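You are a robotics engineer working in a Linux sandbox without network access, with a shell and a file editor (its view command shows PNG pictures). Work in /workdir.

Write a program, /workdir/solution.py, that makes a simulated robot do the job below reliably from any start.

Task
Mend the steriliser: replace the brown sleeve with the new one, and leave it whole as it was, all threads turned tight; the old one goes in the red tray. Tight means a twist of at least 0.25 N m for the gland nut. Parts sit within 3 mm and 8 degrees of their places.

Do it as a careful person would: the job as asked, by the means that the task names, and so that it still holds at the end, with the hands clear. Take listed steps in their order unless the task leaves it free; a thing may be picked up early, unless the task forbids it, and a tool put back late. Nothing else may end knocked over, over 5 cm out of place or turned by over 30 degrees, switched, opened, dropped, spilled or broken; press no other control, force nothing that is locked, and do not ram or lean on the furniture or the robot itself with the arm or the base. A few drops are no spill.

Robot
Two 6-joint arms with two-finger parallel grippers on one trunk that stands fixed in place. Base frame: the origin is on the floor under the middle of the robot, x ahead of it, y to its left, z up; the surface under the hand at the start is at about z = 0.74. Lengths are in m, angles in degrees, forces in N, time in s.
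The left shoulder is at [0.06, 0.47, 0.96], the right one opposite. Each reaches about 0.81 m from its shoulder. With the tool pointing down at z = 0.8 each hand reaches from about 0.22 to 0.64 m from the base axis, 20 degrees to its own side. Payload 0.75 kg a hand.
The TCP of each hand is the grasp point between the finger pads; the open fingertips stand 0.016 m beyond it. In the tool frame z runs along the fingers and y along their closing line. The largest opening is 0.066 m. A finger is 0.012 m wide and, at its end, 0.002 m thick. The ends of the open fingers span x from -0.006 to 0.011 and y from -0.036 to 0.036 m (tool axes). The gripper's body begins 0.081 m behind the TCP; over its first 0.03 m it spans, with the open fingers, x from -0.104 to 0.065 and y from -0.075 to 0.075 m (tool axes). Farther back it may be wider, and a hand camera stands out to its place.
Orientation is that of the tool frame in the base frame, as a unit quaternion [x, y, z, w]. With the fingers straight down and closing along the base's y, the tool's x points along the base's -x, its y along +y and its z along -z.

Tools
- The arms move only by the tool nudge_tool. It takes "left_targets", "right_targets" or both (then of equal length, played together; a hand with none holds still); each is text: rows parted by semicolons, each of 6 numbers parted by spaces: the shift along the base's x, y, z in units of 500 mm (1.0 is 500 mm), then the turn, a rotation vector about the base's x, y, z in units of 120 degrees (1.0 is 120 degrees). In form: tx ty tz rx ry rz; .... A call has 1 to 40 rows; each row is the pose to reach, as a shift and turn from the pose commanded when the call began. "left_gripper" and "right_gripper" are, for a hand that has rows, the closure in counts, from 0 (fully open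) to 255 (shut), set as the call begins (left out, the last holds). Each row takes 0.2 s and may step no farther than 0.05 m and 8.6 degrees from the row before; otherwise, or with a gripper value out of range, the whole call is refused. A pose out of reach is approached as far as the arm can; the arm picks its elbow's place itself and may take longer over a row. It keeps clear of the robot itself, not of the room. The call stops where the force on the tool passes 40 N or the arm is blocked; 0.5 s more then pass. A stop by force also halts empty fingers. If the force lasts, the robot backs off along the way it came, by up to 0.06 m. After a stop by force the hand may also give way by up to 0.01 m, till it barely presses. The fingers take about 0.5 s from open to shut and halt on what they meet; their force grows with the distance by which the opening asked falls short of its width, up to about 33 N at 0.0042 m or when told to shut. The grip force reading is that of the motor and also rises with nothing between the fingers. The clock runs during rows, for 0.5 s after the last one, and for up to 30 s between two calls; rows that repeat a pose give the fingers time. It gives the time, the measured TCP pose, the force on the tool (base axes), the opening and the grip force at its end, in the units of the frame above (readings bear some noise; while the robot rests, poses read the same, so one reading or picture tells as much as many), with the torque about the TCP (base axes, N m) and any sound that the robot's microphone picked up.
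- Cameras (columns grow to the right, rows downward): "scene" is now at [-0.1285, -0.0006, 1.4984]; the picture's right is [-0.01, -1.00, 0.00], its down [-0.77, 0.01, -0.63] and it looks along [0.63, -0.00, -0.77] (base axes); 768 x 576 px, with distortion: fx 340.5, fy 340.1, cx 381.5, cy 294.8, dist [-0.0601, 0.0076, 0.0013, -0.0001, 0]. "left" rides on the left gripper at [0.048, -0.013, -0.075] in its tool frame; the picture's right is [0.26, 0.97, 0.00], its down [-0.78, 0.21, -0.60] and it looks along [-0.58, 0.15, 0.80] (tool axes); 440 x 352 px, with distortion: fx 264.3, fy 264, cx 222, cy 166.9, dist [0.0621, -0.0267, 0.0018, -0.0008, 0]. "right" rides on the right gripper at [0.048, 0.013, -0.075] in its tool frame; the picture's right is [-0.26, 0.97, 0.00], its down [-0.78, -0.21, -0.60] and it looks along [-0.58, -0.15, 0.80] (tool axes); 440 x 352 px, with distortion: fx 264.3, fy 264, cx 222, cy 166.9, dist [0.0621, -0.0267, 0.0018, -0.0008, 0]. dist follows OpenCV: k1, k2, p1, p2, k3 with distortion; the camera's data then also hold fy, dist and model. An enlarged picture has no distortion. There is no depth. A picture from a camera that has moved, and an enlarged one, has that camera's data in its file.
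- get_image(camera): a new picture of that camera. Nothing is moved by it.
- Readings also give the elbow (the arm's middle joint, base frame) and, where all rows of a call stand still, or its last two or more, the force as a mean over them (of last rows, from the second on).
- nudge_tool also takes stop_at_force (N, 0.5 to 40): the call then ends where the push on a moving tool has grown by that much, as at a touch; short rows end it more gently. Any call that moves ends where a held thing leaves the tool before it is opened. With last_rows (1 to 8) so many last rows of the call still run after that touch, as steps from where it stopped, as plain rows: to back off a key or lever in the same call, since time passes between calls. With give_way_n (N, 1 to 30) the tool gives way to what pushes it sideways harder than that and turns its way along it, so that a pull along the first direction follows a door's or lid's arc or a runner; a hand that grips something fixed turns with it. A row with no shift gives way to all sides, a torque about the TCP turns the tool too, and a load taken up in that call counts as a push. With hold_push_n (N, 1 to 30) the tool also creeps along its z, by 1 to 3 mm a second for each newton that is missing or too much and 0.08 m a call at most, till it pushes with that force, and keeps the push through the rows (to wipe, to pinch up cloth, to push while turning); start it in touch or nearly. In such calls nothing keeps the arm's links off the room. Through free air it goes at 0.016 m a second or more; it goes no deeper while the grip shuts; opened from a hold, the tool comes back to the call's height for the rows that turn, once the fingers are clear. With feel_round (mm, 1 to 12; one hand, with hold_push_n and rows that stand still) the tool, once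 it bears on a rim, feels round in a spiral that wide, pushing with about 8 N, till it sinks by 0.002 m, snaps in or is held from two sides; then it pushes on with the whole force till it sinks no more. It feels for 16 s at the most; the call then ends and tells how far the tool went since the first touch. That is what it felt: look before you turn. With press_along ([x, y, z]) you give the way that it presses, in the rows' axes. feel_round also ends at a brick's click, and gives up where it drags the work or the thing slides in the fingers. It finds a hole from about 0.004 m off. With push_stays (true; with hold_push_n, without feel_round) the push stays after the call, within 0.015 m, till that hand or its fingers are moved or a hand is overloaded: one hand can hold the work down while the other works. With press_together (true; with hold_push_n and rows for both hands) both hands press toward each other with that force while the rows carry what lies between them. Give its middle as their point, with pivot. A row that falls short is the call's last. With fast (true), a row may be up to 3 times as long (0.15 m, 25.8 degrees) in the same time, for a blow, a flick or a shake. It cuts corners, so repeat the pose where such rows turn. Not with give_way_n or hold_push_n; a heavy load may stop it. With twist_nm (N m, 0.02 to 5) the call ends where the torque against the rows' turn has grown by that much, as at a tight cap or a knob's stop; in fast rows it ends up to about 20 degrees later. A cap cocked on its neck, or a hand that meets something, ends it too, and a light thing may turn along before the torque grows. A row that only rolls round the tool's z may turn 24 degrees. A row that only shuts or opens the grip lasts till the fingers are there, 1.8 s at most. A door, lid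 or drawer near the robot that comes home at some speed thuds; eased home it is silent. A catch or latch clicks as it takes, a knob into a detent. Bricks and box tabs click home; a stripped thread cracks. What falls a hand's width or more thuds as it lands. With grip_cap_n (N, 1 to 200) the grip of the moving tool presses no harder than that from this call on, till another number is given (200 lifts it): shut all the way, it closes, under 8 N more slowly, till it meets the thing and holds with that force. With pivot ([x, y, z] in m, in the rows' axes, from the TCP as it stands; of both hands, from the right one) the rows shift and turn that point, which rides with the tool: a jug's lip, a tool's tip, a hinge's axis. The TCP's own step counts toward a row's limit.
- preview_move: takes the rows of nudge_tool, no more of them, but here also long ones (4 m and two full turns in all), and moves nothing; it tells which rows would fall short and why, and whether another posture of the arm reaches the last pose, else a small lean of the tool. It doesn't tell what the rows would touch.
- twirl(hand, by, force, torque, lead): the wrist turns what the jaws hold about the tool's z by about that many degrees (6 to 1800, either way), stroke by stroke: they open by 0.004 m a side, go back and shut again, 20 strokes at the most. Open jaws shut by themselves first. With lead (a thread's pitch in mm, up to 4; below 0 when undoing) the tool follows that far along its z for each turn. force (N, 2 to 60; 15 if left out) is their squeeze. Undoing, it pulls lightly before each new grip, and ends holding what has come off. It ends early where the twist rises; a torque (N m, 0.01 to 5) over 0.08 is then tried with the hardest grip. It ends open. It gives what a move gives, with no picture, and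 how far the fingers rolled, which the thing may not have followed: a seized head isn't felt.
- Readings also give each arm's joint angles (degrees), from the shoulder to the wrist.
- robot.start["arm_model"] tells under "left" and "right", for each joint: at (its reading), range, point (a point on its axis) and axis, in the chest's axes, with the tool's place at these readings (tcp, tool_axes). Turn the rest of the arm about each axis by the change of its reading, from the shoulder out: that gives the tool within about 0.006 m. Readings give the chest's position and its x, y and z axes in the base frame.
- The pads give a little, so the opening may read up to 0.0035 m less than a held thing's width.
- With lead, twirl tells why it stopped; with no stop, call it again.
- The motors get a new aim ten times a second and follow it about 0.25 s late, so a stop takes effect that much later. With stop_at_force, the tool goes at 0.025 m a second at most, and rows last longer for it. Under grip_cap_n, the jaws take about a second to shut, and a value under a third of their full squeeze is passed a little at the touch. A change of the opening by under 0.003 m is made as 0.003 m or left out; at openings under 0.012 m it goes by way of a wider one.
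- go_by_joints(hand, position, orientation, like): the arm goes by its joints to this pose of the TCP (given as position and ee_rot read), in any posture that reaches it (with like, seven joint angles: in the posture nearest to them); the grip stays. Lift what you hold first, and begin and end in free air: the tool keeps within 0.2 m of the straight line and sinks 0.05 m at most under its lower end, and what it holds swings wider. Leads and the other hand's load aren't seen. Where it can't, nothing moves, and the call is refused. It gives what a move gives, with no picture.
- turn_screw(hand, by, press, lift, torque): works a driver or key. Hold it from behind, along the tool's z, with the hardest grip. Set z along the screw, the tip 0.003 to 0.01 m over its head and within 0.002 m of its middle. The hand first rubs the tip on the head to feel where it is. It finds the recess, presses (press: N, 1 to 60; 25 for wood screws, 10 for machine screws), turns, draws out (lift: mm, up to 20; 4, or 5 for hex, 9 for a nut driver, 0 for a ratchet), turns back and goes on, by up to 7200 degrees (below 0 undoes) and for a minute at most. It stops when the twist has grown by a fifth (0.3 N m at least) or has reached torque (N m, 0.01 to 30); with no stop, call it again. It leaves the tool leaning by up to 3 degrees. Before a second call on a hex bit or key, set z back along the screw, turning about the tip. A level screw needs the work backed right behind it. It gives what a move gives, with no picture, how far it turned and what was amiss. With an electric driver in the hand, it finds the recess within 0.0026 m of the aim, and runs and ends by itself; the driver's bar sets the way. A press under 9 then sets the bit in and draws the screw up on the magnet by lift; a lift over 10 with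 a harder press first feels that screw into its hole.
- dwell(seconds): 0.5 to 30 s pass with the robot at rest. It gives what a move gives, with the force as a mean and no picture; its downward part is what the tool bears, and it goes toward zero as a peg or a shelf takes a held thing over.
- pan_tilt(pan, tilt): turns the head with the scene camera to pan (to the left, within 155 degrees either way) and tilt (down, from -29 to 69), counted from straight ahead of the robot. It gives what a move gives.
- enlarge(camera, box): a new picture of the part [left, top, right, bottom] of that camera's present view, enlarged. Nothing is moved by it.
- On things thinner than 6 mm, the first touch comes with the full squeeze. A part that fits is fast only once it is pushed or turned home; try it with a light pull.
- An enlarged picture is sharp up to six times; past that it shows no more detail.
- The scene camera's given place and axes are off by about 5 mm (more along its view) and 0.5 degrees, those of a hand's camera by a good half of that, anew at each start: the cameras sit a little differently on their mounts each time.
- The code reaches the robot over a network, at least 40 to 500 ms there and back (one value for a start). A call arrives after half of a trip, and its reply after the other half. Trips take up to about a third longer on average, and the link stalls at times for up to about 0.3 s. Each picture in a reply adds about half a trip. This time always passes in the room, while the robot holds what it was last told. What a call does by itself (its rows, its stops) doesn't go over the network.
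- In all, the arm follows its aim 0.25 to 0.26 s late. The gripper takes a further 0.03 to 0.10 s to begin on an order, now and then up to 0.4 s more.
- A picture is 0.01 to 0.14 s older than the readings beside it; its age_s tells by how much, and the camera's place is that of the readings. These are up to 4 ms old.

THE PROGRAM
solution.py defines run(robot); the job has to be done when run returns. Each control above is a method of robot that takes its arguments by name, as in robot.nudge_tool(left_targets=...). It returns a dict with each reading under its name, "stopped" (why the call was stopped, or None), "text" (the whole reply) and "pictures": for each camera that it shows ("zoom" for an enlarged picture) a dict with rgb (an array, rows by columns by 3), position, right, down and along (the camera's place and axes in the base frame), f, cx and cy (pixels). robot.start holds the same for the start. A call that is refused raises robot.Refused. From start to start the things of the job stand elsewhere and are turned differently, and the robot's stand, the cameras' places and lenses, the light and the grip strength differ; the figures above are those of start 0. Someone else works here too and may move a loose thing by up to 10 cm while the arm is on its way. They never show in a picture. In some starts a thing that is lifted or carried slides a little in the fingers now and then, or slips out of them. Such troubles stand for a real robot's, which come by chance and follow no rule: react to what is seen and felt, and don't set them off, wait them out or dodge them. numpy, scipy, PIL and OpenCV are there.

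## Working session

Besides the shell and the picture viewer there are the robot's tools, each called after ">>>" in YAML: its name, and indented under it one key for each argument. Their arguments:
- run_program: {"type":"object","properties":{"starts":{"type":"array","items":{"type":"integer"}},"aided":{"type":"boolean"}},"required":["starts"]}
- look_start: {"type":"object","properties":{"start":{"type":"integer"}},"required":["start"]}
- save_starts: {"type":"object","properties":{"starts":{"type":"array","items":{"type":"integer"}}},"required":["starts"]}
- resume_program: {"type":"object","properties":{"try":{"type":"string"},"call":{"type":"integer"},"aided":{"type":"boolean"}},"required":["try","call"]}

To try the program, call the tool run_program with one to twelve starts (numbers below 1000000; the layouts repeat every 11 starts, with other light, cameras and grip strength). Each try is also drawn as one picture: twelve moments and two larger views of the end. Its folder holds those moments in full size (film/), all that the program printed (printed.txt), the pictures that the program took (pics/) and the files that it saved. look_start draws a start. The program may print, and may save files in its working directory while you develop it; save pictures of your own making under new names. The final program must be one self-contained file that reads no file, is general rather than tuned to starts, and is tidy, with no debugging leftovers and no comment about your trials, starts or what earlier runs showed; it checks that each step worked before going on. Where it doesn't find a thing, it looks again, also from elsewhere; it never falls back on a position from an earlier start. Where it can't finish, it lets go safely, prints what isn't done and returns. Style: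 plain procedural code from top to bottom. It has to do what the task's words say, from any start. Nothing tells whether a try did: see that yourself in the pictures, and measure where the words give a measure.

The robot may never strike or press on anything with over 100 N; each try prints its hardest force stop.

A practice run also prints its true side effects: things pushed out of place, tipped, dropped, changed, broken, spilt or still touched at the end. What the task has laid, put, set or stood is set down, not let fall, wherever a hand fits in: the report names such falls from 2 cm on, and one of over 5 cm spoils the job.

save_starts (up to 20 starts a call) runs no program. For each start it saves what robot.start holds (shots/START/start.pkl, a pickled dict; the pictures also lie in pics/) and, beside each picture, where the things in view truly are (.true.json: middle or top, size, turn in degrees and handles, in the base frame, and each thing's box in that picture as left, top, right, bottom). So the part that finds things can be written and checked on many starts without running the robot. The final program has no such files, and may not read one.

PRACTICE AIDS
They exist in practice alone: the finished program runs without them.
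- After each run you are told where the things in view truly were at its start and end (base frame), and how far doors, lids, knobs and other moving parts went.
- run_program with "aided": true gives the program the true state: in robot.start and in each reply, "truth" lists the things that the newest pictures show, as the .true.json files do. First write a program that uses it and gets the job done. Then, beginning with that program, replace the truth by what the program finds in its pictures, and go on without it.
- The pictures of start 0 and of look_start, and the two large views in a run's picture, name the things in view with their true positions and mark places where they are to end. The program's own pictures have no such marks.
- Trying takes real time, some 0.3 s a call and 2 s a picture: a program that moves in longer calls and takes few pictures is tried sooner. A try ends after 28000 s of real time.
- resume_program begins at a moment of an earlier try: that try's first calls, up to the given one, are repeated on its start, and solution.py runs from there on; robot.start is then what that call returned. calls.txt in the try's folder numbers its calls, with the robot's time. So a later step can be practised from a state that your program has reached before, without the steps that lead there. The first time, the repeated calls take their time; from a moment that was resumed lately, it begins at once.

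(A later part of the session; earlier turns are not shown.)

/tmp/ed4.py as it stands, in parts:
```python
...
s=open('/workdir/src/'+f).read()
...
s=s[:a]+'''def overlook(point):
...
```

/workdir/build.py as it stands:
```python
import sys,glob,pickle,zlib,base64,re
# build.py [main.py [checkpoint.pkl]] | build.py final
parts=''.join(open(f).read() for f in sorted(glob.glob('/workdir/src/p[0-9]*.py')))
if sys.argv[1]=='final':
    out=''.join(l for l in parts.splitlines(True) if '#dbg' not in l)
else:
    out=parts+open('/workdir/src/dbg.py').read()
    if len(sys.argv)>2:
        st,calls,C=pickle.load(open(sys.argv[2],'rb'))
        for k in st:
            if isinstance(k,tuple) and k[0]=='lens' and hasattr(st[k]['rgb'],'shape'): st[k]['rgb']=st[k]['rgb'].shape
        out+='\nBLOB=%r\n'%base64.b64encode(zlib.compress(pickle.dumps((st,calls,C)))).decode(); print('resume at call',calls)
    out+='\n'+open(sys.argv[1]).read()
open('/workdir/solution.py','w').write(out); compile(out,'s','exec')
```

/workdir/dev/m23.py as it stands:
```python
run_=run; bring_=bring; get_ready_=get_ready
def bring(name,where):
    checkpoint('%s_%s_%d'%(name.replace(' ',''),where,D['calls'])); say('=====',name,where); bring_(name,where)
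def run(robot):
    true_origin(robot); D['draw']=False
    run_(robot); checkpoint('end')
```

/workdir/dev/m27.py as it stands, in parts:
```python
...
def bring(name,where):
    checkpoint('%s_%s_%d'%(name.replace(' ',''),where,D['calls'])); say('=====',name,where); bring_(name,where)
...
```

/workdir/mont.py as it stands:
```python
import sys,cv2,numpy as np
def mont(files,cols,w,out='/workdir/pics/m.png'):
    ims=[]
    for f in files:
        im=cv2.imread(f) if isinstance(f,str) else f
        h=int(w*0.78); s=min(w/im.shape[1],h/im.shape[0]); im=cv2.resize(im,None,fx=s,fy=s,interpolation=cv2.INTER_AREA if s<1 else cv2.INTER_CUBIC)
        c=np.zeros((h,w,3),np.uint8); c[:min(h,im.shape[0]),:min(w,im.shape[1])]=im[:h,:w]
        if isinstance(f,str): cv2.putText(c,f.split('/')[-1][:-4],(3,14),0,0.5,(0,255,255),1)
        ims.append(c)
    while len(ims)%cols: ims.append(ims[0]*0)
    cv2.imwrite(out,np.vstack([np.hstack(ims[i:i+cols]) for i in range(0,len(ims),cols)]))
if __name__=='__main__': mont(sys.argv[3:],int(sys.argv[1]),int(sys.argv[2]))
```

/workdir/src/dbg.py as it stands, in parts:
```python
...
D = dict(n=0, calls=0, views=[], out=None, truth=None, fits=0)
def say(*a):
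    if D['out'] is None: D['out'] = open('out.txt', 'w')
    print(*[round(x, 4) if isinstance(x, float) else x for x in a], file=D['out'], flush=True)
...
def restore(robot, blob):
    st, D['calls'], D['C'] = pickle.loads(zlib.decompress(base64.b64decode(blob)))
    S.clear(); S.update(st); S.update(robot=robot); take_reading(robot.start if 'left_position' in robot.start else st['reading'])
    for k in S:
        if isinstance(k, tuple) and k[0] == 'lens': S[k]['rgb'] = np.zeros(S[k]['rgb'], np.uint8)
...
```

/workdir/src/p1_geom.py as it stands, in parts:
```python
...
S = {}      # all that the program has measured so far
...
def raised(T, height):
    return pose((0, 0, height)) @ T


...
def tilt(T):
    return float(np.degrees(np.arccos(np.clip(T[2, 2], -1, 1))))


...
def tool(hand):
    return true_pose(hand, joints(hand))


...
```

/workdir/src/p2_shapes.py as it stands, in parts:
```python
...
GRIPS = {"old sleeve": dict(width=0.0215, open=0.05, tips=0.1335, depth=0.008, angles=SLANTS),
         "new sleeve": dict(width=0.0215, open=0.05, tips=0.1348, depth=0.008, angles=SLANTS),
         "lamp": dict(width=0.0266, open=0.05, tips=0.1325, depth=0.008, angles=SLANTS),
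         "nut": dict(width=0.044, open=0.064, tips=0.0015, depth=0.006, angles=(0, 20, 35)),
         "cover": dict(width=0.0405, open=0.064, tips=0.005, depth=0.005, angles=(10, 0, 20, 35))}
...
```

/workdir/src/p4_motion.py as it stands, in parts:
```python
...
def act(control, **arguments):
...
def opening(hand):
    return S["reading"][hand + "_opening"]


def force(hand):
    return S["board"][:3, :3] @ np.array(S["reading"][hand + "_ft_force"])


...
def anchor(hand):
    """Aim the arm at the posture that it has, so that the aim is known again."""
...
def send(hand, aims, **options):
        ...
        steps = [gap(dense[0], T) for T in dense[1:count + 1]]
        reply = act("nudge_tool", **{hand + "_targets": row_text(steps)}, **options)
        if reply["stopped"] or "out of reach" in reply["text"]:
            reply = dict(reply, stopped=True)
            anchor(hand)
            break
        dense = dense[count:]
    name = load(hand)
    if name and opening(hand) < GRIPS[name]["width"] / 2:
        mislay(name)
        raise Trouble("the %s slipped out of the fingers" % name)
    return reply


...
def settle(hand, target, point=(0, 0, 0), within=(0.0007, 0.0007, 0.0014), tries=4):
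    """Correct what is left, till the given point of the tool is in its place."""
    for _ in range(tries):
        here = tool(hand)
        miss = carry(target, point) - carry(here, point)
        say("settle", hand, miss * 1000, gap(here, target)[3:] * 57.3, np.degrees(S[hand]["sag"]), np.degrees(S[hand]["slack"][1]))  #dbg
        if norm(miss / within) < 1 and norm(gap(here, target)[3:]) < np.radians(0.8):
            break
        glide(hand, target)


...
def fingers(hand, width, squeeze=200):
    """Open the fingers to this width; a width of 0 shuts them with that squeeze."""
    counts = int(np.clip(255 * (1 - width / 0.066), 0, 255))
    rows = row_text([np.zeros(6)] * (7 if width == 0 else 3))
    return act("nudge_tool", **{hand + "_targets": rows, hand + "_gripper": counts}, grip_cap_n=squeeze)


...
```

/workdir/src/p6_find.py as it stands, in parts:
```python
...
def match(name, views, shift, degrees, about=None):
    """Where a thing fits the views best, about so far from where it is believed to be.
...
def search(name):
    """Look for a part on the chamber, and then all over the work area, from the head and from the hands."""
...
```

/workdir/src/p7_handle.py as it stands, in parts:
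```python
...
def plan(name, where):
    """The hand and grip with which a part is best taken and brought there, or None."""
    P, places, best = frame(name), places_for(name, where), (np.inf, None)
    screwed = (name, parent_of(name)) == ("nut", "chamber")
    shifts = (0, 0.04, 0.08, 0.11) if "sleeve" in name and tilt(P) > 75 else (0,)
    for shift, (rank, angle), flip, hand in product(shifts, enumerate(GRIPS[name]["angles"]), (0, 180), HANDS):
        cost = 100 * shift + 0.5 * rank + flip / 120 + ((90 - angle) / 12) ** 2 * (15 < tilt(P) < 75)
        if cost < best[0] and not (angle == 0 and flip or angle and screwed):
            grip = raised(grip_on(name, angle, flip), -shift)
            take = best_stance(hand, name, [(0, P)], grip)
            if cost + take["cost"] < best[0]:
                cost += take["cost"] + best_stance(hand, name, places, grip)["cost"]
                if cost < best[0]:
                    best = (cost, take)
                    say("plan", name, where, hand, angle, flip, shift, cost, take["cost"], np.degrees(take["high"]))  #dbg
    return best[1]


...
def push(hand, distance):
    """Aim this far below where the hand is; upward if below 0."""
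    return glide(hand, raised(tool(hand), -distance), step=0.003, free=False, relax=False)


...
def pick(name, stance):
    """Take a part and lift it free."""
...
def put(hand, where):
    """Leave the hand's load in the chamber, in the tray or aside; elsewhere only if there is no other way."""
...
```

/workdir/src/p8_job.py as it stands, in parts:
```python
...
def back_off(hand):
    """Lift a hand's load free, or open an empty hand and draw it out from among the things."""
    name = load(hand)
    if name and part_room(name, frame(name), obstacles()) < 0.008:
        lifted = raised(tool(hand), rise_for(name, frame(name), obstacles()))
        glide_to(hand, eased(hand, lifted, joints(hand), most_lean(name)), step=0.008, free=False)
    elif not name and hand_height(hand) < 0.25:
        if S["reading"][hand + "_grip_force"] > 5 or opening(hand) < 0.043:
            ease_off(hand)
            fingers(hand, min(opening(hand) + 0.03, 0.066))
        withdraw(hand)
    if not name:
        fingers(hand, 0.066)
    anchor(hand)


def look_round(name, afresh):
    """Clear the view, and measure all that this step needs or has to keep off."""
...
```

View /workdir/pics/m.png

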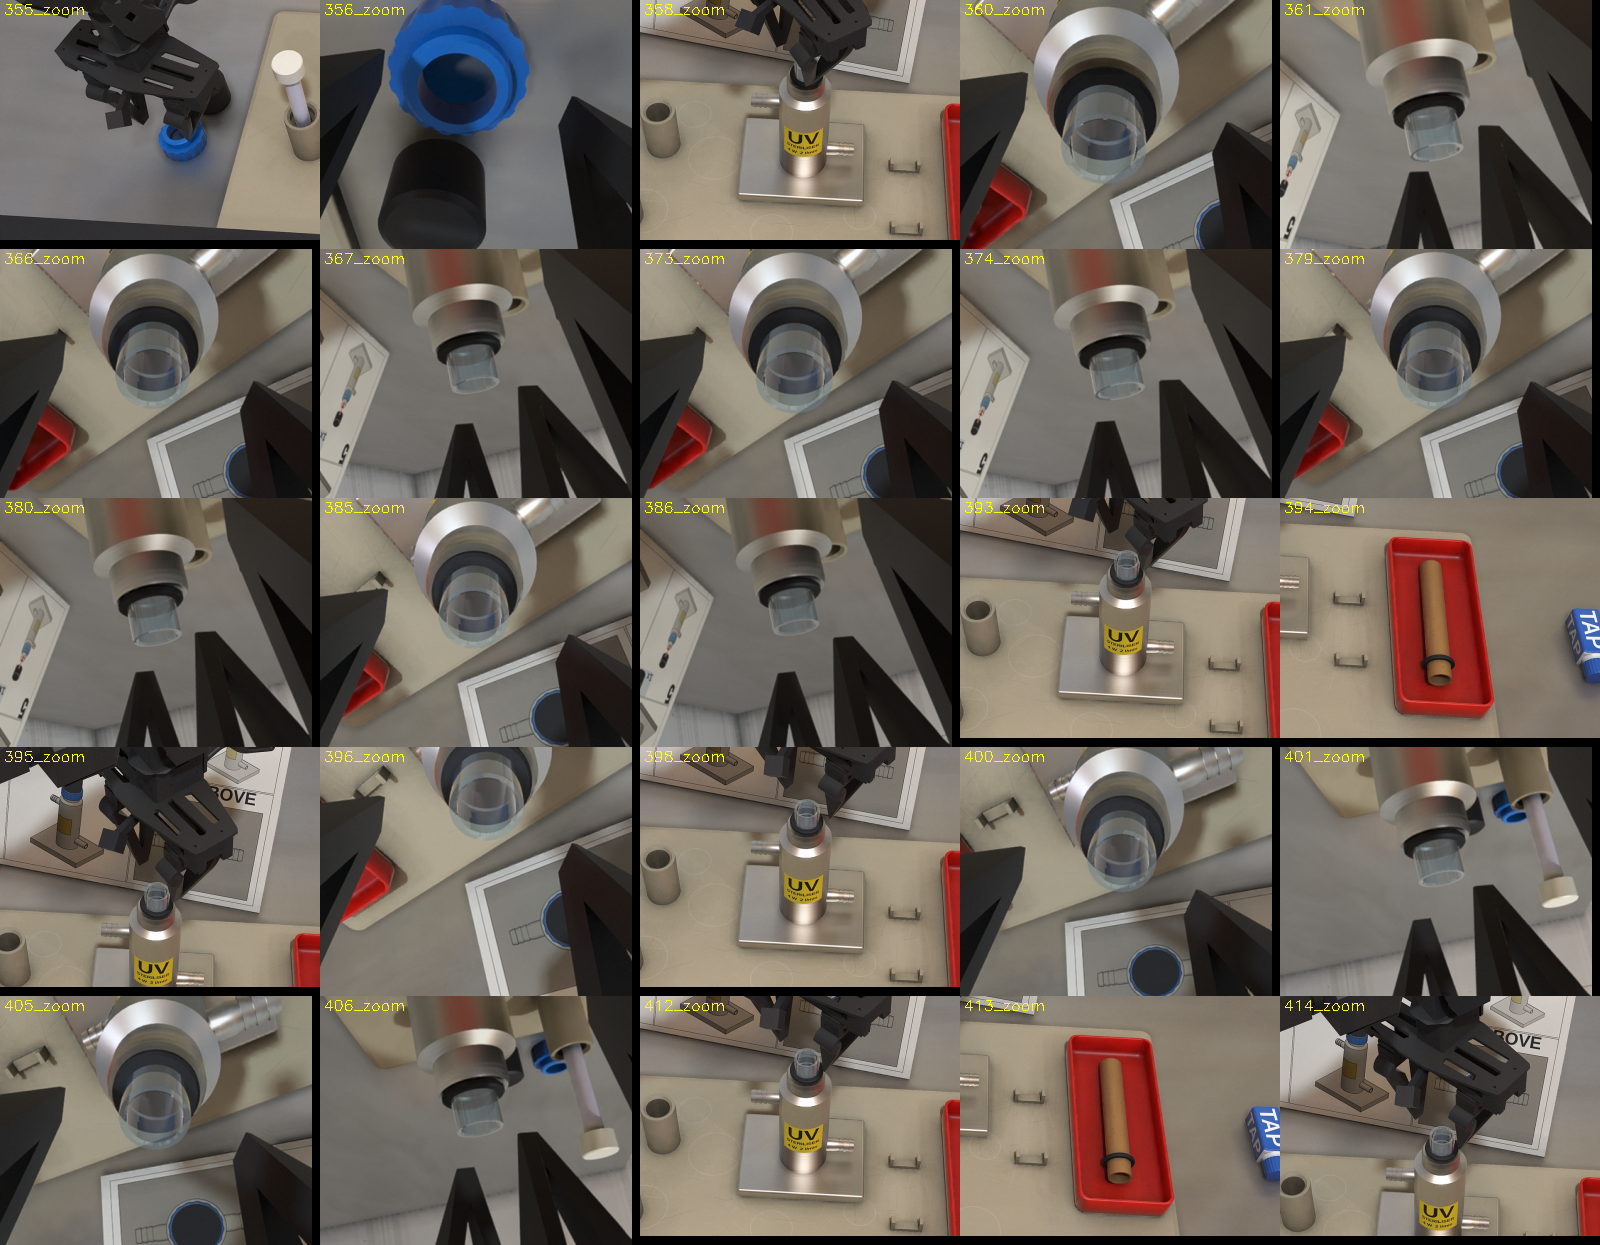

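```bash
cd /workdir; sed -n 288,325p runs/043_start97/calls.txt | tr '\n' ';'; python3 mont.py 4 400 runs/043_start97/pics/{339,342,344,355}_zoom.png
```

```text
288 484.1 s nudge_tool;289 484.2 s enlarge;290 484.8 s enlarge;291 485.2 s enlarge;292 485.7 s enlarge;293 486.1 s enlarge;294 486.6 s enlarge;295 487.1 s enlarge;296 487.7 s enlarge;297 488.3 s enlarge;298 488.7 s enlarge;299 489.2 s enlarge;300 491.7 s nudge_tool;301 495.3 s nudge_tool;302 495.4 s enlarge;303 497.7 s nudge_tool;304 497.7 s enlarge;305 500.4 s nudge_tool;306 501.8 s nudge_tool;307 503.2 s nudge_tool;308 504.5 s nudge_tool;309 505.9 s nudge_tool;310 507.2 s nudge_tool;311 508.6 s nudge_tool;312 509.9 s nudge_tool;313 511.8 s nudge_tool;314 511.9 s enlarge;315 512.0 s enlarge;316 520.5 s nudge_tool;317 520.5 s enlarge;318 525.2 s nudge_tool;319 525.3 s enlarge;320 525.6 s enlarge;321 528.6 s nudge_tool;322 530.0 s nudge_tool;323 531.3 s nudge_tool;324 532.7 s nudge_tool;325 532.7 s enlarge;
```

View /workdir/pics/m.png

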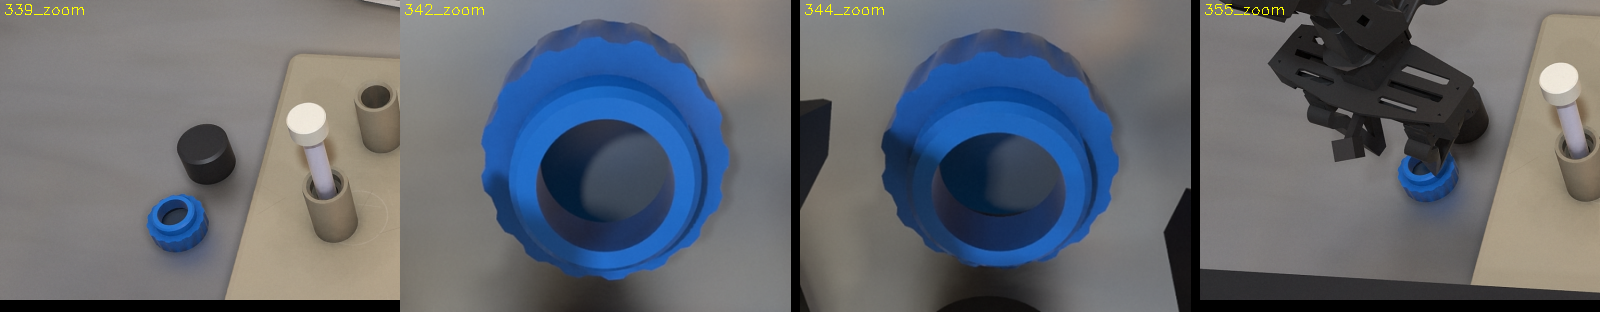

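```bash
cd /workdir; cat > solution.py <<'EOF'
def show(r):
    print({k:r[k] for k in ('time','left_position','left_ft_force','left_opening','left_grip_force','stopped') if k in r}); print([l[:250] for l in r.get('text','').split('\n') if not l.startswith(('left_','right_','chest','head','time','truth'))])
def run(robot):
    show(robot.start)
    z=';'.join(['0 0 0 0 0 0']*7)
    show(robot.nudge_tool(left_targets=z,left_gripper=255,grip_cap_n=200))
    show(robot.nudge_tool(left_targets=z))
    show(robot.nudge_tool(left_targets='0 0 0.004 0 0 0;0 0 0.004 0 0 0'))
    show(robot.nudge_tool(left_targets=z,left_gripper=255,grip_cap_n=200))
EOF
```

```text
(no output)
```

>>> resume_program:
  try: "043_start97"
  call: 311
  aided: false

```text
start 97: the program ran to its end; ended at 515 s after 4 calls; force stops 1, the hardest at 46 N; side effects: uv nut is still touched; picture: runs/044_start97/film.png
truly, at the start (base frame, m): new sleeve middle [0.3, -0.035, 0.823], turned -90.0 degrees; gland nut middle [0.386, 0.01, 0.9], turned -90.0 degrees; lamp cover middle [0.386, 0.01, 0.921], turned -90.0 degrees; scrap top [0.356, -0.185, 0.754], turned -90.0 degrees; red tray middle [0.356, -0.185, 0.765], turned -90.0 degrees; lamp chamber middle [0.386, 0.01, 0.822], turned -90.0 degrees; beige work board middle [0.341, 0.01, 0.775], turned -90.0 degrees; blue water sample middle [0.346, -0.345, 0.754], turned -178.0 degrees; steriliser leaflet middle [0.641, 0.082, 0.873], turned -100.0 degrees; brown sample box left side middle [0.349, -0.432, 0.741], turned to 0.0 degrees (shut 90.0, open 0.0); brown sample box left front ear middle [0.259, -0.432, 0.741], turned to -0.0 degrees (shut 90.0, open 0.0); brown sample box left back ear middle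 [0.437, -0.432, 0.741], turned to 0.0 degrees (shut 90.0, open 0.0)
truly, at the end (base frame, m): new sleeve middle [0.387, 0.009, 0.842], turned -90.0 degrees; lamp tube middle [0.311, 0.185, 0.824], turned -49.0 degrees; gland nut middle [0.31, 0.319, 0.753], turned -9.0 degrees; lamp cover middle [0.369, 0.306, 0.756], turned 20.0 degrees; brown sleeve middle [0.36, -0.184, 0.768], turned 82.0 degrees; scrap top [0.356, -0.185, 0.754], turned -90.0 degrees; beige work board middle [0.341, 0.01, 0.775], turned -90.0 degrees; lamp chamber middle [0.386, 0.009, 0.822], turned -90.0 degrees; brown sample box left front ear middle [0.259, -0.432, 0.741], turned to -0.0 degrees (shut 90.0, open 0.0); brown sample box left side middle [0.349, -0.432, 0.741], turned to 0.0 degrees (shut 90.0, open 0.0); brown sample box front wall middle [0.261, -0.535, 0.741], turned to -0.0 degrees (shut 90.0, open 0.0); brown sample box wall top middle [0.236, -0.535, 0.741], turned to -0.0 degrees (shut 90.0, open 0.0); blue water sample middle [0.346, -0.345, 0.754], turned -178.0 degrees; brown sample box inner wall middle [0.212, -0.535, 0.741], turned to 0.0 degrees (shut 90.0, open 0.0); brown sample box middle [0.349, -0.535, 0.741], turned -90.0 degrees; brown sample box left back ear middle [0.437, -0.432, 0.741], turned to 0.0 degrees (shut 90.0, open 0.0)
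truly, parts that move: brown sample box left side turns from 90 (shut) to 0 (open) degrees: 0 at the start, 0 to 0 on the way, 0 at the end; brown sample box left front ear turns from 90 (shut) to 0 (open) degrees: -0 at the start, -0 to -0 on the way, -0 at the end; brown sample box left back ear turns from 90 (shut) to 0 (open) degrees: 0 at the start, 0 to 0 on the way, 0 at the end; brown sample box front wall turns from 90 (shut) to 0 (open) degrees: -0 at the start, -0 to -0 on the way, -0 at the end; brown sample box wall top turns from 90 (shut) to 0 (open) degrees: -0 at the start, -0 to -0 on the way, -0 at the end; brown sample box inner wall turns from 90 (shut) to 0 (open) degrees: 0 at the start, 0 to 0 on the way, 0 at the end; brown sample box back wall turns from 90 (shut) to 0 (open) degrees: -0 at the start, -0 to -0 on the way, -0 at the end; brown sample box right front ear turns from 90 (shut) to 0 (open) degrees: -0 at the start, -0 to -0 on the way, -0 at the end
{'time': 508.6, 'left_position': [0.3048, 0.3172, 0.7559], 'left_ft_force': [-13.2, 3.6, 20.5], 'left_opening': 0.0636, 'left_grip_force': 0.1, 'stopped': None}
["left joints allow a turn about the tool's z of: [180.0, -170.0]"]
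{'time': 509.9, 'left_position': [0.3076, 0.3225, 0.7564], 'left_ft_force': [-0.6, 0.8, -0.9], 'left_opening': 0.0517, 'left_grip_force': 0.0, 'stopped': 'stopped in row 1 (left hand): the force on the tool passed its limit at 46 N (the readings are from after the stop); the commanded pose is now the measured one'}
["left joints allow a turn about the tool's z of: [180.0, -170.0]", 'stops so far: 1, the hardest at 46 N', 'stopped in row 1 (left hand): the force on the tool passed its limit at 46 N (the readings are from after the stop); the commanded pose is now the measured one']
{'time': 511.8, 'left_position': [0.3076, 0.3227, 0.7564], 'left_ft_force': [-0.5, -0.1, 0.0], 'left_opening': 0.0517, 'left_grip_force': 0.1, 'stopped': None}
["left joints allow a turn about the tool's z of: [180.0, -170.0]", 'stops so far: 1, the hardest at 46 N']
{'time': 512.8, 'left_position': [0.3069, 0.3231, 0.7563], 'left_ft_force': [-0.2, -0.5, -0.7], 'left_opening': 0.0517, 'left_grip_force': 0.1, 'stopped': None}
["left joints allow a turn about the tool's z of: [180.0, -170.0]", 'stops so far: 1, the hardest at 46 N']
{'time': 514.9, 'left_position': [0.3075, 0.3239, 0.7565], 'left_ft_force': [0.9, -1.1, -0.5], 'left_opening': 0.044, 'left_grip_force': 33.1, 'stopped': None}
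["left joints allow a turn about the tool's z of: [180.0, -170.0]", 'stops so far: 1, the hardest at 46 N']
```

```bash
cd /workdir; cp bak/final_043.py solution.py; grep -h -B4 "_gripper': 255" runs/038_start7[0-3]/out.txt | grep "^  #" | cut -c1-150 | awk '/255/{print prev; print; print ""} {prev=$0}' | grep -B1 "o 0.04" | grep -v "^--" | head -60
```

```text
  #61 t136 nudge_ l  p [ -0.6   0.7 175.8] F [1.3, -2.5, 1.3] Tz 0.04 o 0.0659 0.1
  #62 t138 nudge_ l {'left_gripper': 255, 'grip_cap_n': 200} p [ -0.2   1.1 175.6] F [-0.5, 0.2, 3.9] Tz -0.01 o 0.0407 26.0

  #94 t190 nudge_ l  p [ -3.2   3.2 181.2] F [0.9, 0.3, -1.6] Tz -0.01 o 0.0498 0.1
  #137 t255 nudge_ l  p [ -0.4  -0.2 156.1] F [4.4, -5.0, 0.6] Tz 0.01 o 0.0647 0.0
  #138 t257 nudge_ l {'left_gripper': 255, 'grip_cap_n': 200} p [  0.1   0.4 156. ] F [3.8, -4.3, -0.4] Tz 0.02 o 0.0449 26.5
  #150 t274 nudge_ l  p [  0.8  -1.5 156.7] F [4.5, -6.4, 0.8] Tz 0.02 o 0.0638 0.1
  #151 t276 nudge_ l {'left_gripper': 255, 'grip_cap_n': 200} p [  1.5  -0.6 156.7] F [1.4, -2.5, 0.3] Tz 0.02 o 0.0441 25.8
  #164 t295 nudge_ l  p [  0.9   0.1 156. ] F [6.0, -7.9, 0.5] Tz 0.03 o 0.0643 0.1
  #165 t297 nudge_ l {'left_gripper': 255, 'grip_cap_n': 200} p [  0.7   0.4 155. ] F [6.4, -7.1, 0.9] Tz 0.0 o 0.0443 25.8
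  #175 t312 nudge_ l  p [  0.8  -0.7 162.6] F [-5.4, 5.4, -1.6] Tz -0.06 o 0.0643 0.0
  #176 t314 nudge_ l {'left_gripper': 255, 'grip_cap_n': 200} p [  2.4   0.6 163. ] F [4.4, -1.4, 5.1] Tz 0.05 o 0.0445 25.7
  #301 t522 nudge_ l  p [-157.3   88.2   15.7] F [0.0, -1.1, -1.1] Tz -0.02 o 0.0647 0.1
  #302 t524 nudge_ l {'left_gripper': 255, 'grip_cap_n': 200} p [-157.6   88.6   15.8] F [-0.1, -0.3, 0.8] Tz -0.03 o 0.0449 26.1
  #335 t585 nudge_ l  p [  0.2   0.5 160.8] F [-0.1, 0.8, -1.1] Tz -0.02 o 0.0638 0.0
  #336 t587 nudge_ l {'left_gripper': 255, 'grip_cap_n': 200} p [  1.    0.7 160.9] F [2.5, -2.2, -0.4] Tz 0.01 o 0.0447 25.9
  #346 t606 nudge_ l  p [  1.   -0.9 158.3] F [6.1, -6.8, 1.4] Tz -0.01 o 0.0638 0.0
  #347 t608 nudge_ l {'left_gripper': 255, 'grip_cap_n': 200} p [  1.   -0.6 158.4] F [-1.5, 1.5, -0.7] Tz 0.01 o 0.0449 26.1
  #356 t626 nudge_ l  p [  1.8  -0.5 158.1] F [-1.3, 2.3, -1.6] Tz 0.02 o 0.0638 0.1
  #357 t629 nudge_ l {'left_gripper': 255, 'grip_cap_n': 200} p [  1.6  -0.6 158.1] F [-0.7, 0.7, 1.1] Tz 0.02 o 0.0447 25.5
  #370 t654 nudge_ l  p [  0.8   0.8 151.5] F [7.6, -7.7, -0.3] Tz 0.01 o 0.0647 0.1
  #371 t656 nudge_ l {'left_gripper': 255, 'grip_cap_n': 200} p [  0.9   1.1 151.4] F [5.7, -5.7, 0.8] Tz 0.03 o 0.0445 25.9
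  #437 t772 nudge_ l  p [-159.9    1.1   22.4] F [2.4, -1.9, -0.7] Tz -0.03 o 0.0647 0.0
  #438 t775 nudge_ l {'left_gripper': 255, 'grip_cap_n': 200} p [-160.9    1.6   22.6] F [1.1, -1.5, 0.0] Tz 0.03 o 0.0407 25.6
  #66 t163 nudge_ r  p [ -2.5  -1.6 175.4] F [-2.9, -4.5, -2.1] Tz 0.03 o 0.066 0.0
  #67 t165 nudge_ r {'right_gripper': 255, 'grip_cap_n': 200} p [ -1.2  -1.9 176.8] F [-3.1, -3.4, 0.5] Tz 0.01 o 0.0406 28.1 heard: pop
  #159 t320 nudge_ l  p [ -2.2   1.8 154.5] F [3.6, -6.6, 0.7] Tz 0.02 o 0.066 0.0
  #160 t322 nudge_ l {'left_gripper': 255, 'grip_cap_n': 200} p [ -3.    1.1 154.5] F [3.1, -4.4, -0.2] Tz -0.04 o 0.0443 28.1
  #174 t345 nudge_ l  p [ -3.6   2.6 153.9] F [2.3, -5.1, 1.1] Tz 0.01 o 0.0644 0.1
  #175 t347 nudge_ l {'left_gripper': 255, 'grip_cap_n': 200} p [ -3.8   2.3 153.5] F [4.5, -7.5, 6.0] Tz 0.02 o 0.0443 27.6
  #186 t365 nudge_ l  p [ -1.6   1.3 157.1] F [4.1, -4.3, 1.6] Tz 0.03 o 0.0642 0.1
  #187 t367 nudge_ l {'left_gripper': 255, 'grip_cap_n': 200} p [ -2.    1.3 155.3] F [4.5, -4.1, 2.1] Tz 0.0 o 0.0445 27.5
  #197 t383 nudge_ l  p [ -2.5   0.1 160.3] F [3.2, -6.8, 1.4] Tz 0.01 o 0.0644 0.1
  #198 t386 nudge_ l {'left_gripper': 255, 'grip_cap_n': 200} p [ -2.2   0.7 160.1] F [0.8, -0.7, 0.0] Tz 0.0 o 0.0447 27.7
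  #321 t604 nudge_ l  p [-18.  299.2   6.3] F [3.0, -1.5, 2.8] Tz 0.1 o 0.0647 0.0
  #322 t606 nudge_ l {'left_gripper': 255, 'grip_cap_n': 200} p [-18.2 299.3   6.2] F [3.4, -2.0, 3.6] Tz 0.01 o 0.0446 28.2
  #363 t684 nudge_ l  p [ -0.8  -1.2 162.5] F [-5.2, 6.9, -2.3] Tz -0.02 o 0.0644 0.0 stops so far: 1, the hardest at 40 N
  #364 t686 nudge_ l {'left_gripper': 255, 'grip_cap_n': 200} p [ -1.4  -1.8 164. ] F [2.6, -5.3, 5.0] Tz 0.02 o 0.045 28.0 stops so far: 1, the harde
  #377 t711 nudge_ l  p [ -0.5  -2.1 160.2] F [-1.0, 1.2, 0.0] Tz -0.02 o 0.0638 0.1 stops so far: 1, the hardest at 40 N
  #378 t713 nudge_ l {'left_gripper': 255, 'grip_cap_n': 200} p [ -1.   -2.5 160.2] F [-4.4, 6.3, -0.2] Tz 0.04 o 0.0442 28.1 stops so far: 1, the har
  #391 t739 nudge_ l  p [ -1.7  -0.4 160.4] F [-3.1, 4.5, -0.3] Tz -0.01 o 0.0642 0.0 stops so far: 1, the hardest at 40 N
  #392 t741 nudge_ l {'left_gripper': 255, 'grip_cap_n': 200} p [ -2.2  -0.7 160.4] F [-0.8, 1.4, 1.8] Tz -0.02 o 0.0445 27.9 stops so far: 1, the har
  #402 t761 nudge_ l  p [ -1.4  -1.4 155.3] F [-3.7, 4.6, -0.8] Tz 0.0 o 0.0645 0.0 stops so far: 1, the hardest at 40 N
  #403 t764 nudge_ l {'left_gripper': 255, 'grip_cap_n': 200} p [ -1.8  -1.7 155.4] F [-2.6, 3.9, 0.5] Tz -0.03 o 0.0445 28.0 stops so far: 1, the har

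  #434 t815 nudge_ r  p [-78.1 168.3 149.1] F [0.5, 0.7, -0.3] Tz 0.01 o 0.0499 0.0 stops so far: 1, the hardest at 40 N
  #476 t900 nudge_ r  p [-99.4  88.6  18.3] F [-1.0, -0.8, -1.4] Tz -0.02 o 0.0646 0.1 stops so far: 1, the hardest at 40 N
  #477 t902 nudge_ r {'right_gripper': 255, 'grip_cap_n': 200} p [-99.4  88.4  18.4] F [1.6, 3.8, 0.5] Tz 0.02 o 0.0406 28.1 stops so far: 1, the hard
  #61 t136 nudge_ l  p [ -0.8   0.9 176.2] F [4.5, -3.6, 1.4] Tz 0.03 o 0.0659 0.0
  #62 t138 nudge_ l {'left_gripper': 255, 'grip_cap_n': 200} p [ -1.5   0.3 175.7] F [2.8, -3.7, 5.0] Tz 0.01 o 0.0407 33.1
  #134 t248 nudge_ l  p [ -0.   -0.5 153.4] F [-1.6, 1.3, -1.3] Tz -0.03 o 0.0645 0.1
  #135 t251 nudge_ l {'left_gripper': 255, 'grip_cap_n': 200} p [  0.2  -0.5 154.1] F [-1.7, 2.5, 1.1] Tz -0.03 o 0.0445 33.1
  #147 t269 nudge_ l  p [  0.8  -0.5 155.9] F [-0.5, -0.2, -1.6] Tz 0.05 o 0.0645 0.0
  #148 t271 nudge_ l {'left_gripper': 255, 'grip_cap_n': 200} p [ -0.1  -0.4 156.1] F [5.5, -6.2, 1.7] Tz 0.02 o 0.0447 33.7
  #159 t288 nudge_ l  p [ -0.2  -0.1 157. ] F [-4.0, 3.2, -1.6] Tz -0.01 o 0.0638 0.2
  #160 t290 nudge_ l {'left_gripper': 255, 'grip_cap_n': 200} p [ -0.6   0.1 157. ] F [0.4, 0.5, 0.2] Tz -0.07 o 0.0447 33.2
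  #169 t304 nudge_ l  p [ -0.2  -1.  159.7] F [6.1, -4.6, 0.4] Tz 0.03 o 0.0638 0.0
  #170 t306 nudge_ l {'left_gripper': 255, 'grip_cap_n': 200} p [  0.3  -0.8 159.9] F [-5.6, 4.3, -5.0] Tz 0.02 o 0.0443 33.2
  #293 t512 nudge_ l  p [-159.5   92.5   16.8] F [-1.2, 2.0, 1.8] Tz 0.06 o 0.0645 0.0
  #294 t514 nudge_ l {'left_gripper': 255, 'grip_cap_n': 200} p [-159.4   92.2   16.8] F [1.7, -1.2, 0.3] Tz 0.03 o 0.0447 32.7
```

```bash
cd /workdir; python3 - <<'EOF'
import re,glob,numpy as np
F=[];G=[];rows=[]
for f in sorted(glob.glob('runs/03[238]_*/out.txt')):
    L=open(f).read().split('\n')
    for i,l in enumerate(L[:-1]):
        if l.startswith('settle') and L[i+1].startswith('  #') and 'gripper' not in L[i+1] and (L[i+2].startswith('settle') or 'gripper' in L[i+2]):
            m=re.search(r'p \[(.*?)\] F \[(.*?)\]',L[i+1]); 
            if m:
                fz=float(m[2].split(',')[2]); F.append(fz)
                if fz>8: rows.append((f[5:16],L[i+1][:110]))
F=np.array(F); print(len(F),np.percentile(F,[1,50,90,99,99.9]),F.max())
for r in rows: print(*r)
# grip force while holding
for f in sorted(glob.glob('runs/03[238]_*/out.txt')):
    for l in open(f):
        m=re.search(r"gripper': 255.* o ([0-9.]+) ([0-9.]+)",l)
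        if m: G.append((float(m[1]),float(m[2])))
G=np.array(G); print(len(G),G[:,1].min(),np.percentile(G[:,1],[1,50])); 
for lo,hi in ((0,.015),(.015,.024),(.024,.035),(.035,.0425),(.0425,.07)):
    g=G[(G[:,0]>=lo)&(G[:,0]<hi)]
    if len(g): print(lo,hi,len(g),g[:,0].min(),g[:,0].max(),g[:,1].min())
EOF
grep -n "fingers(" src/*.py | cut -c1-120
```

```text
1430 [-3.471 -0.5    1.3    7.042 14.642] 15.7
032_start48   #310 t532 nudge_ l  p [-159.9  119.5   17. ] F [-5.1, 5.9, 9.2] Tz 0.1 o 0.0639 0.0
032_start48   #311 t533 nudge_ l  p [-159.9  119.4   16.9] F [-3.2, 5.1, 12.4] Tz 0.12 o 0.0639 0.0
032_start48   #312 t535 nudge_ l  p [-160.1  119.4   16.9] F [0.5, 1.9, 13.5] Tz 0.08 o 0.0644 0.0
032_start48   #313 t536 nudge_ l  p [-160.1  119.4   16.9] F [0.5, 0.8, 15.7] Tz 0.1 o 0.0644 0.0
032_start48   #314 t538 nudge_ l  p [-160.1  119.6   17. ] F [2.1, 1.5, 15.5] Tz 0.09 o 0.0646 0.1
033_start57   #299 t527 nudge_ l  p [-161.8   90.2   16.2] F [-5.0, 4.7, 8.4] Tz -0.25 o 0.064 0.3
033_start59   #311 t515 nudge_ l  p [-16.  298.5   8.4] F [3.5, -3.0, 8.1] Tz -0.05 o 0.0636 0.1
033_start59   #312 t517 nudge_ l  p [-16.1 298.5   8.4] F [4.0, -2.3, 10.9] Tz -0.13 o 0.0636 0.0
033_start60   #340 t583 nudge_ l  p [ 41.8 372.7   6.9] F [2.3, -1.3, 12.6] Tz 0.05 o 0.0646 0.0
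033_start60   #341 t584 nudge_ l  p [ 41.8 372.8   7.1] F [4.3, -1.6, 8.5] Tz -0.02 o 0.0646 0.1
033_start60   #343 t587 nudge_ l  p [ 41.5 373.3   7.4] F [6.9, -5.2, 8.4] Tz -0.2 o 0.0643 0.0
459 23.4 [23.916 32.6  ]
0 0.015 1 0.0 0.0 24.1
0.015 0.024 59 0.021 0.022 23.4
0.024 0.035 61 0.0262 0.0269 23.8
0.035 0.0425 61 0.0403 0.0409 24.0
0.0425 0.07 277 0.0437 0.0452 23.4
src/p4_motion.py:134:def fingers(hand, width, squeeze=200):
src/p7_handle.py:130:    fingers(hand, 0)
src/p7_handle.py:140:    fingers(hand, GRIPS[name]["open"])
src/p7_handle.py:286:    fingers(hand, GRIPS[name]["open"])
src/p7_handle.py:348:        fingers(hand, GRIPS["nut"]["open"])
src/p7_handle.py:369:        fingers(hand, GRIPS["nut"]["open"])
src/p8_job.py:35:            fingers(hand, min(opening(hand) + 0.03, 0.066))
src/p8_job.py:38:        fingers(hand, 0.066)
```

```bash
cd /workdir; python3 - <<'EOF'
def sub(f,old,new):
    f='/workdir/src/'+f; s=open(f).read(); assert s.count(old)==1,(f,old,s.count(old)); open(f,'w').write(s.replace(old,new))
sub('p4_motion.py','''def force(hand):
''','''def squeezing(hand):
    return S["reading"][hand + "_grip_force"] > 5


def force(hand):
''')
sub('p4_motion.py','''    if name and opening(hand) < GRIPS[name]["width"] / 2:
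''','''    if name and not (squeezing(hand) and opening(hand) > GRIPS[name]["width"] / 2):
''')
sub('p4_motion.py','''    """Correct what is left, till the given point of the tool is in its place."""
    for _ in range(tries):
        here = tool(hand)
        miss =''','''    """Correct what is left, till the given point of the tool is in its place; stay above what the hand bears on."""
    sag = S[hand]["sag"]
    for _ in range(tries):
        here = tool(hand)
        if force(hand)[2] > 8 and target[2, 3] < here[2, 3]:
            S[hand]["sag"], target = sag, raised(target, here[2, 3] - target[2, 3] + 0.0015)
            say("bears", force(hand))  #dbg
        miss =''')
sub('p4_motion.py','''def fingers(hand, width, squeeze=200):
    """Open the fingers to this width; a width of 0 shuts them with that squeeze."""
''','''def fingers(hand, width):
    """Open the fingers to this width; a width of 0 shuts them with the full squeeze."""
''')
sub('p4_motion.py','''    return act("nudge_tool", **{hand + "_targets": rows, hand + "_gripper": counts}, grip_cap_n=squeeze)
''','''    reply = act("nudge_tool", **{hand + "_targets": rows, hand + "_gripper": counts}, grip_cap_n=200)
    if reply["stopped"]:
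        anchor(hand)
    return reply
''')
sub('p7_handle.py','''    fingers(hand, 0)
    if not -0.005 < opening(hand) - GRIPS[name]["width"] < 0.009:
''','''    if fingers(hand, 0)["stopped"] and not squeezing(hand):
        push(hand, -0.002)
        fingers(hand, 0)
    if not (squeezing(hand) and -0.005 < opening(hand) - GRIPS[name]["width"] < 0.009):
''')
sub('p7_handle.py','''    shifts = (0, 0.04, 0.08, 0.11) if "sleeve" in name and tilt(P) > 75 else (0,)
''','''    shifts = (0,)
    if "sleeve" in name and tilt(P) > 75:       # a lying sleeve may be taken anywhere along it
        shifts = (0, 0.04, 0.08, 0.11)
    elif name == "nut" and not screwed:         # the fingertips must keep off the ground
        shifts = (-0.002,)
''')
sub('p8_job.py','''S["reading"][hand + "_grip_force"] > 5 or''','''squeezing(hand) or''')
EOF
python3 - <<'EOF'
import re,glob,numpy as np
# least grip force between a shut and the next opening
lo=[]
for f in sorted(glob.glob('/workdir/runs/03[238]_*/out.txt')):
    held={'l':False,'r':False}
    for l in open(f):
        m=re.match(r"  #\d+ t\d+ \S+ ([lr]) (.*) o ([0-9.]+) ([0-9.]+)",l)
        if not m: continue
        if "_gripper'" in m[2]: held[m[1]]="gripper': 255" in m[2]
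        if held[m[1]]: lo.append((float(m[4]),f[14:25],l[:120]))
lo.sort(); print(len(lo)); [print(x) for x in lo[:4]]
EOF
python3 build.py dev/m23.py
```

```text
4189
(21.8, '032_start44', '  #396 t668 nudge_ r  p [-11.4   7.5 155. ] F [4.7, 6.1, 3.7] Tz -0.01 o 0.0 21.8 stopped in row 1 (right hand): the hel')
(21.8, '032_start44', '  #398 t670 nudge_ r  p [-10.8   8.3 158.3] F [2.2, 3.2, 0.0] Tz 0.02 o 0.0 21.8\n')
(22.4, '032_start44', '  #397 t669 go_by_ r  p [-11.    8.3 156.8] F [4.7, 5.8, 1.0] Tz 0.02 o 0.0 22.4\n')
(22.9, '032_start44', '  #393 t664 nudge_ r  p [ -8.5   4.7 154.6] F [-6.8, -3.2, -4.8] Tz 0.03 o 0.0378 22.9\n')
```

>>> run_program:
  starts: [97,48]
  aided: false

```text
start 97: the program ran to its end; ended at 777 s after 474 calls; force stops 0; side effects: none; picture: runs/045_start97/film.png
truly, at the start (base frame, m): new sleeve middle [0.3, -0.035, 0.823], turned -90.0 degrees; gland nut middle [0.386, 0.01, 0.9], turned -90.0 degrees; lamp cover middle [0.386, 0.01, 0.921], turned -90.0 degrees; scrap top [0.356, -0.185, 0.754], turned -90.0 degrees; red tray middle [0.356, -0.185, 0.765], turned -90.0 degrees; lamp chamber middle [0.386, 0.01, 0.822], turned -90.0 degrees; beige work board middle [0.341, 0.01, 0.775], turned -90.0 degrees; blue water sample middle [0.346, -0.345, 0.754], turned -178.0 degrees; steriliser leaflet middle [0.641, 0.082, 0.873], turned -100.0 degrees; brown sample box left side middle [0.349, -0.432, 0.741], turned to 0.0 degrees (shut 90.0, open 0.0); brown sample box left front ear middle [0.259, -0.432, 0.741], turned to -0.0 degrees (shut 90.0, open 0.0); brown sample box left back ear middle [0.437, -0.432, 0.741], turned to 0.0 degrees (shut 90.0, open 0.0)
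truly, at the end (base frame, m): new sleeve middle [0.392, 0.005, 0.842], turned -104.0 degrees; gland nut middle [0.391, 0.005, 0.9], turned -32.0 degrees; lamp cover middle [0.391, 0.005, 0.921], turned -65.0 degrees; brown sleeve middle [0.358, -0.187, 0.768], turned -22.0 degrees; scrap top [0.356, -0.185, 0.754], turned -90.0 degrees; brown sample box left front ear middle [0.259, -0.432, 0.741], turned to -0.0 degrees (shut 90.0, open 0.0); brown sample box left side middle [0.349, -0.432, 0.741], turned to 0.0 degrees (shut 90.0, open 0.0); brown sample box front wall middle [0.261, -0.535, 0.741], turned to -0.0 degrees (shut 90.0, open 0.0); blue water sample middle [0.346, -0.345, 0.754], turned -178.0 degrees; brown sample box wall top middle [0.236, -0.535, 0.741], turned to -0.0 degrees (shut 90.0, open 0.0); brown sample box middle [0.349, -0.535, 0.741], turned -90.0 degrees; brown sample box inner wall middle [0.212, -0.535, 0.741], turned to 0.0 degrees (shut 90.0, open 0.0); brown sample box left back ear middle [0.437, -0.432, 0.741], turned to 0.0 degrees (shut 90.0, open 0.0); brown sample box back wall middle [0.438, -0.535, 0.741], turned to -0.0 degrees (shut 90.0, open 0.0); brown sample box right front ear middle [0.259, -0.638, 0.741], turned to -0.0 degrees (shut 90.0, open 0.0); brown sample box right side middle [0.349, -0.638, 0.741], turned to 0.0 degrees (shut 90.0, open 0.0)
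truly, parts that move: brown sample box left side turns from 90 (shut) to 0 (open) degrees: 0 at the start, 0 to 0 on the way, 0 at the end; brown sample box left front ear turns from 90 (shut) to 0 (open) degrees: -0 at the start, -0 to -0 on the way, -0 at the end; brown sample box left back ear turns from 90 (shut) to 0 (open) degrees: 0 at the start, 0 to 0 on the way, 0 at the end; brown sample box front wall turns from 90 (shut) to 0 (open) degrees: -0 at the start, -0 to -0 on the way, -0 at the end; brown sample box wall top turns from 90 (shut) to 0 (open) degrees: -0 at the start, -0 to -0 on the way, -0 at the end; brown sample box inner wall turns from 90 (shut) to 0 (open) degrees: 0 at the start, 0 to 0 on the way, 0 at the end; brown sample box back wall turns from 90 (shut) to 0 (open) degrees: -0 at the start, -0 to -0 on the way, -0 at the end; brown sample box right front ear turns from 90 (shut) to 0 (open) degrees: -0 at the start, -0 to -0 on the way, -0 at the end
The steriliser is mended.

start 48: the program ran to its end; ended at 822 s after 489 calls; force stops 0; side effects: none; picture: runs/045_start48/film.png
truly, at the start (base frame, m): new sleeve middle [0.412, 0.214, 0.823], turned -66.0 degrees; gland nut middle [0.436, 0.06, 0.9], turned -90.0 degrees; lamp cover middle [0.436, 0.06, 0.921], turned -90.0 degrees; scrap top [0.406, -0.135, 0.754], turned -90.0 degrees; red tray middle [0.406, -0.135, 0.765], turned -90.0 degrees; lamp chamber middle [0.436, 0.06, 0.822], turned -90.0 degrees; beige work board middle [0.391, 0.06, 0.775], turned -90.0 degrees; blue water sample middle [0.397, -0.295, 0.754], turned -178.0 degrees; brown sample box left front ear middle [0.309, -0.382, 0.741], turned to -0.0 degrees (shut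 90.0, open 0.0); steriliser leaflet middle [0.666, 0.134, 0.873], turned -92.0 degrees
truly, at the end (base frame, m): new sleeve middle [0.438, 0.058, 0.842], turned -107.0 degrees; gland nut middle [0.438, 0.058, 0.9], turned -83.0 degrees; lamp cover middle [0.438, 0.058, 0.921], turned -88.0 degrees; brown sleeve middle [0.406, -0.135, 0.768], turned 82.0 degrees; scrap top [0.406, -0.135, 0.754], turned -90.0 degrees; brown sample box inner wall middle [0.262, -0.485, 0.741], turned to 0.0 degrees (shut 90.0, open 0.0); brown sample box wall top middle [0.286, -0.485, 0.741], turned to -0.0 degrees (shut 90.0, open 0.0); brown sample box front wall middle [0.311, -0.485, 0.741], turned to -0.0 degrees (shut 90.0, open 0.0); brown sample box left front ear middle [0.309, -0.382, 0.741], turned to -0.0 degrees (shut 90.0, open 0.0); brown sample box middle [0.399, -0.485, 0.741], turned -90.0 degrees; brown sample box left side middle [0.399, -0.382, 0.741], turned to 0.0 degrees (shut 90.0, open 0.0); brown sample box right front ear middle [0.309, -0.588, 0.741], turned to -0.0 degrees (shut 90.0, open 0.0); blue water sample middle [0.397, -0.295, 0.754], turned -178.0 degrees; brown sample box right side middle [0.4, -0.588, 0.741], turned to 0.0 degrees (shut 90.0, open 0.0); brown sample box back wall middle [0.488, -0.485, 0.741], turned to -0.0 degrees (shut 90.0, open 0.0); brown sample box left back ear middle [0.487, -0.382, 0.741], turned to 0.0 degrees (shut 90.0, open 0.0)
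truly, parts that move: brown sample box left front ear turns from 90 (shut) to 0 (open) degrees: -0 at the start, -0 to -0 on the way, -0 at the end; brown sample box inner wall turns from 90 (shut) to 0 (open) degrees: 0 at the start, 0 to 0 on the way, 0 at the end; brown sample box wall top turns from 90 (shut) to 0 (open) degrees: -0 at the start, -0 to -0 on the way, -0 at the end; brown sample box front wall turns from 90 (shut) to 0 (open) degrees: -0 at the start, -0 to -0 on the way, -0 at the end; brown sample box left side turns from 90 (shut) to 0 (open) degrees: 0 at the start, 0 to 0 on the way, 0 at the end; brown sample box right front ear turns from 90 (shut) to 0 (open) degrees: -0 at the start, -0 to -0 on the way, -0 at the end; brown sample box right side turns from 90 (shut) to 0 (open) degrees: 0 at the start, 0 to 0 on the way, 0 at the end; brown sample box back wall turns from 90 (shut) to 0 (open) degrees: -0 at the start, -0 to -0 on the way, -0 at the end
The steriliser is mended.
```

```bash
cd /workdir; grep -h "^bears\|^screw\|TROUBLE" runs/045_*/out.txt | cut -c1-100; ls runs/045_start97/ck_nut_ch*; cat > dev/m30.py <<'EOF'
def run(robot):
    restore(robot,BLOB); D['draw']=False; S['failed']=[]
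    look_round('nut',False)
    st=plan('nut','chamber'); st['grip']=raised(st['grip'],-0.005)
    pick('nut',st); put(st['hand'],'aside')
    look_round('nut',False)
    st=plan('nut','chamber'); st['grip']=raised(st['grip'],-0.009)
    try: pick('nut',st)
    except Trouble as t: print('T',t)
    bring('nut','chamber'); print('done')
EOF
python3 build.py dev/m30.py runs/045_start97/ck_nut_chamber*.pkl
```

```text
screw 3.8318 [0.04]
screw 2.0567 [0.08]
screw 0.2823 [0.05]
screw -0.5291 [0.0, 0.27, 0.3, 0.33, 0.38]
screw 4.0792 [0.06]
screw 2.3062 [0.06]
screw 0.5316 [0.08]
screw -0.3728 [0.06, 0.29, 0.3, 0.39]
runs/045_start97/ck_nut_chamber_289.pkl
resume at call 289
```

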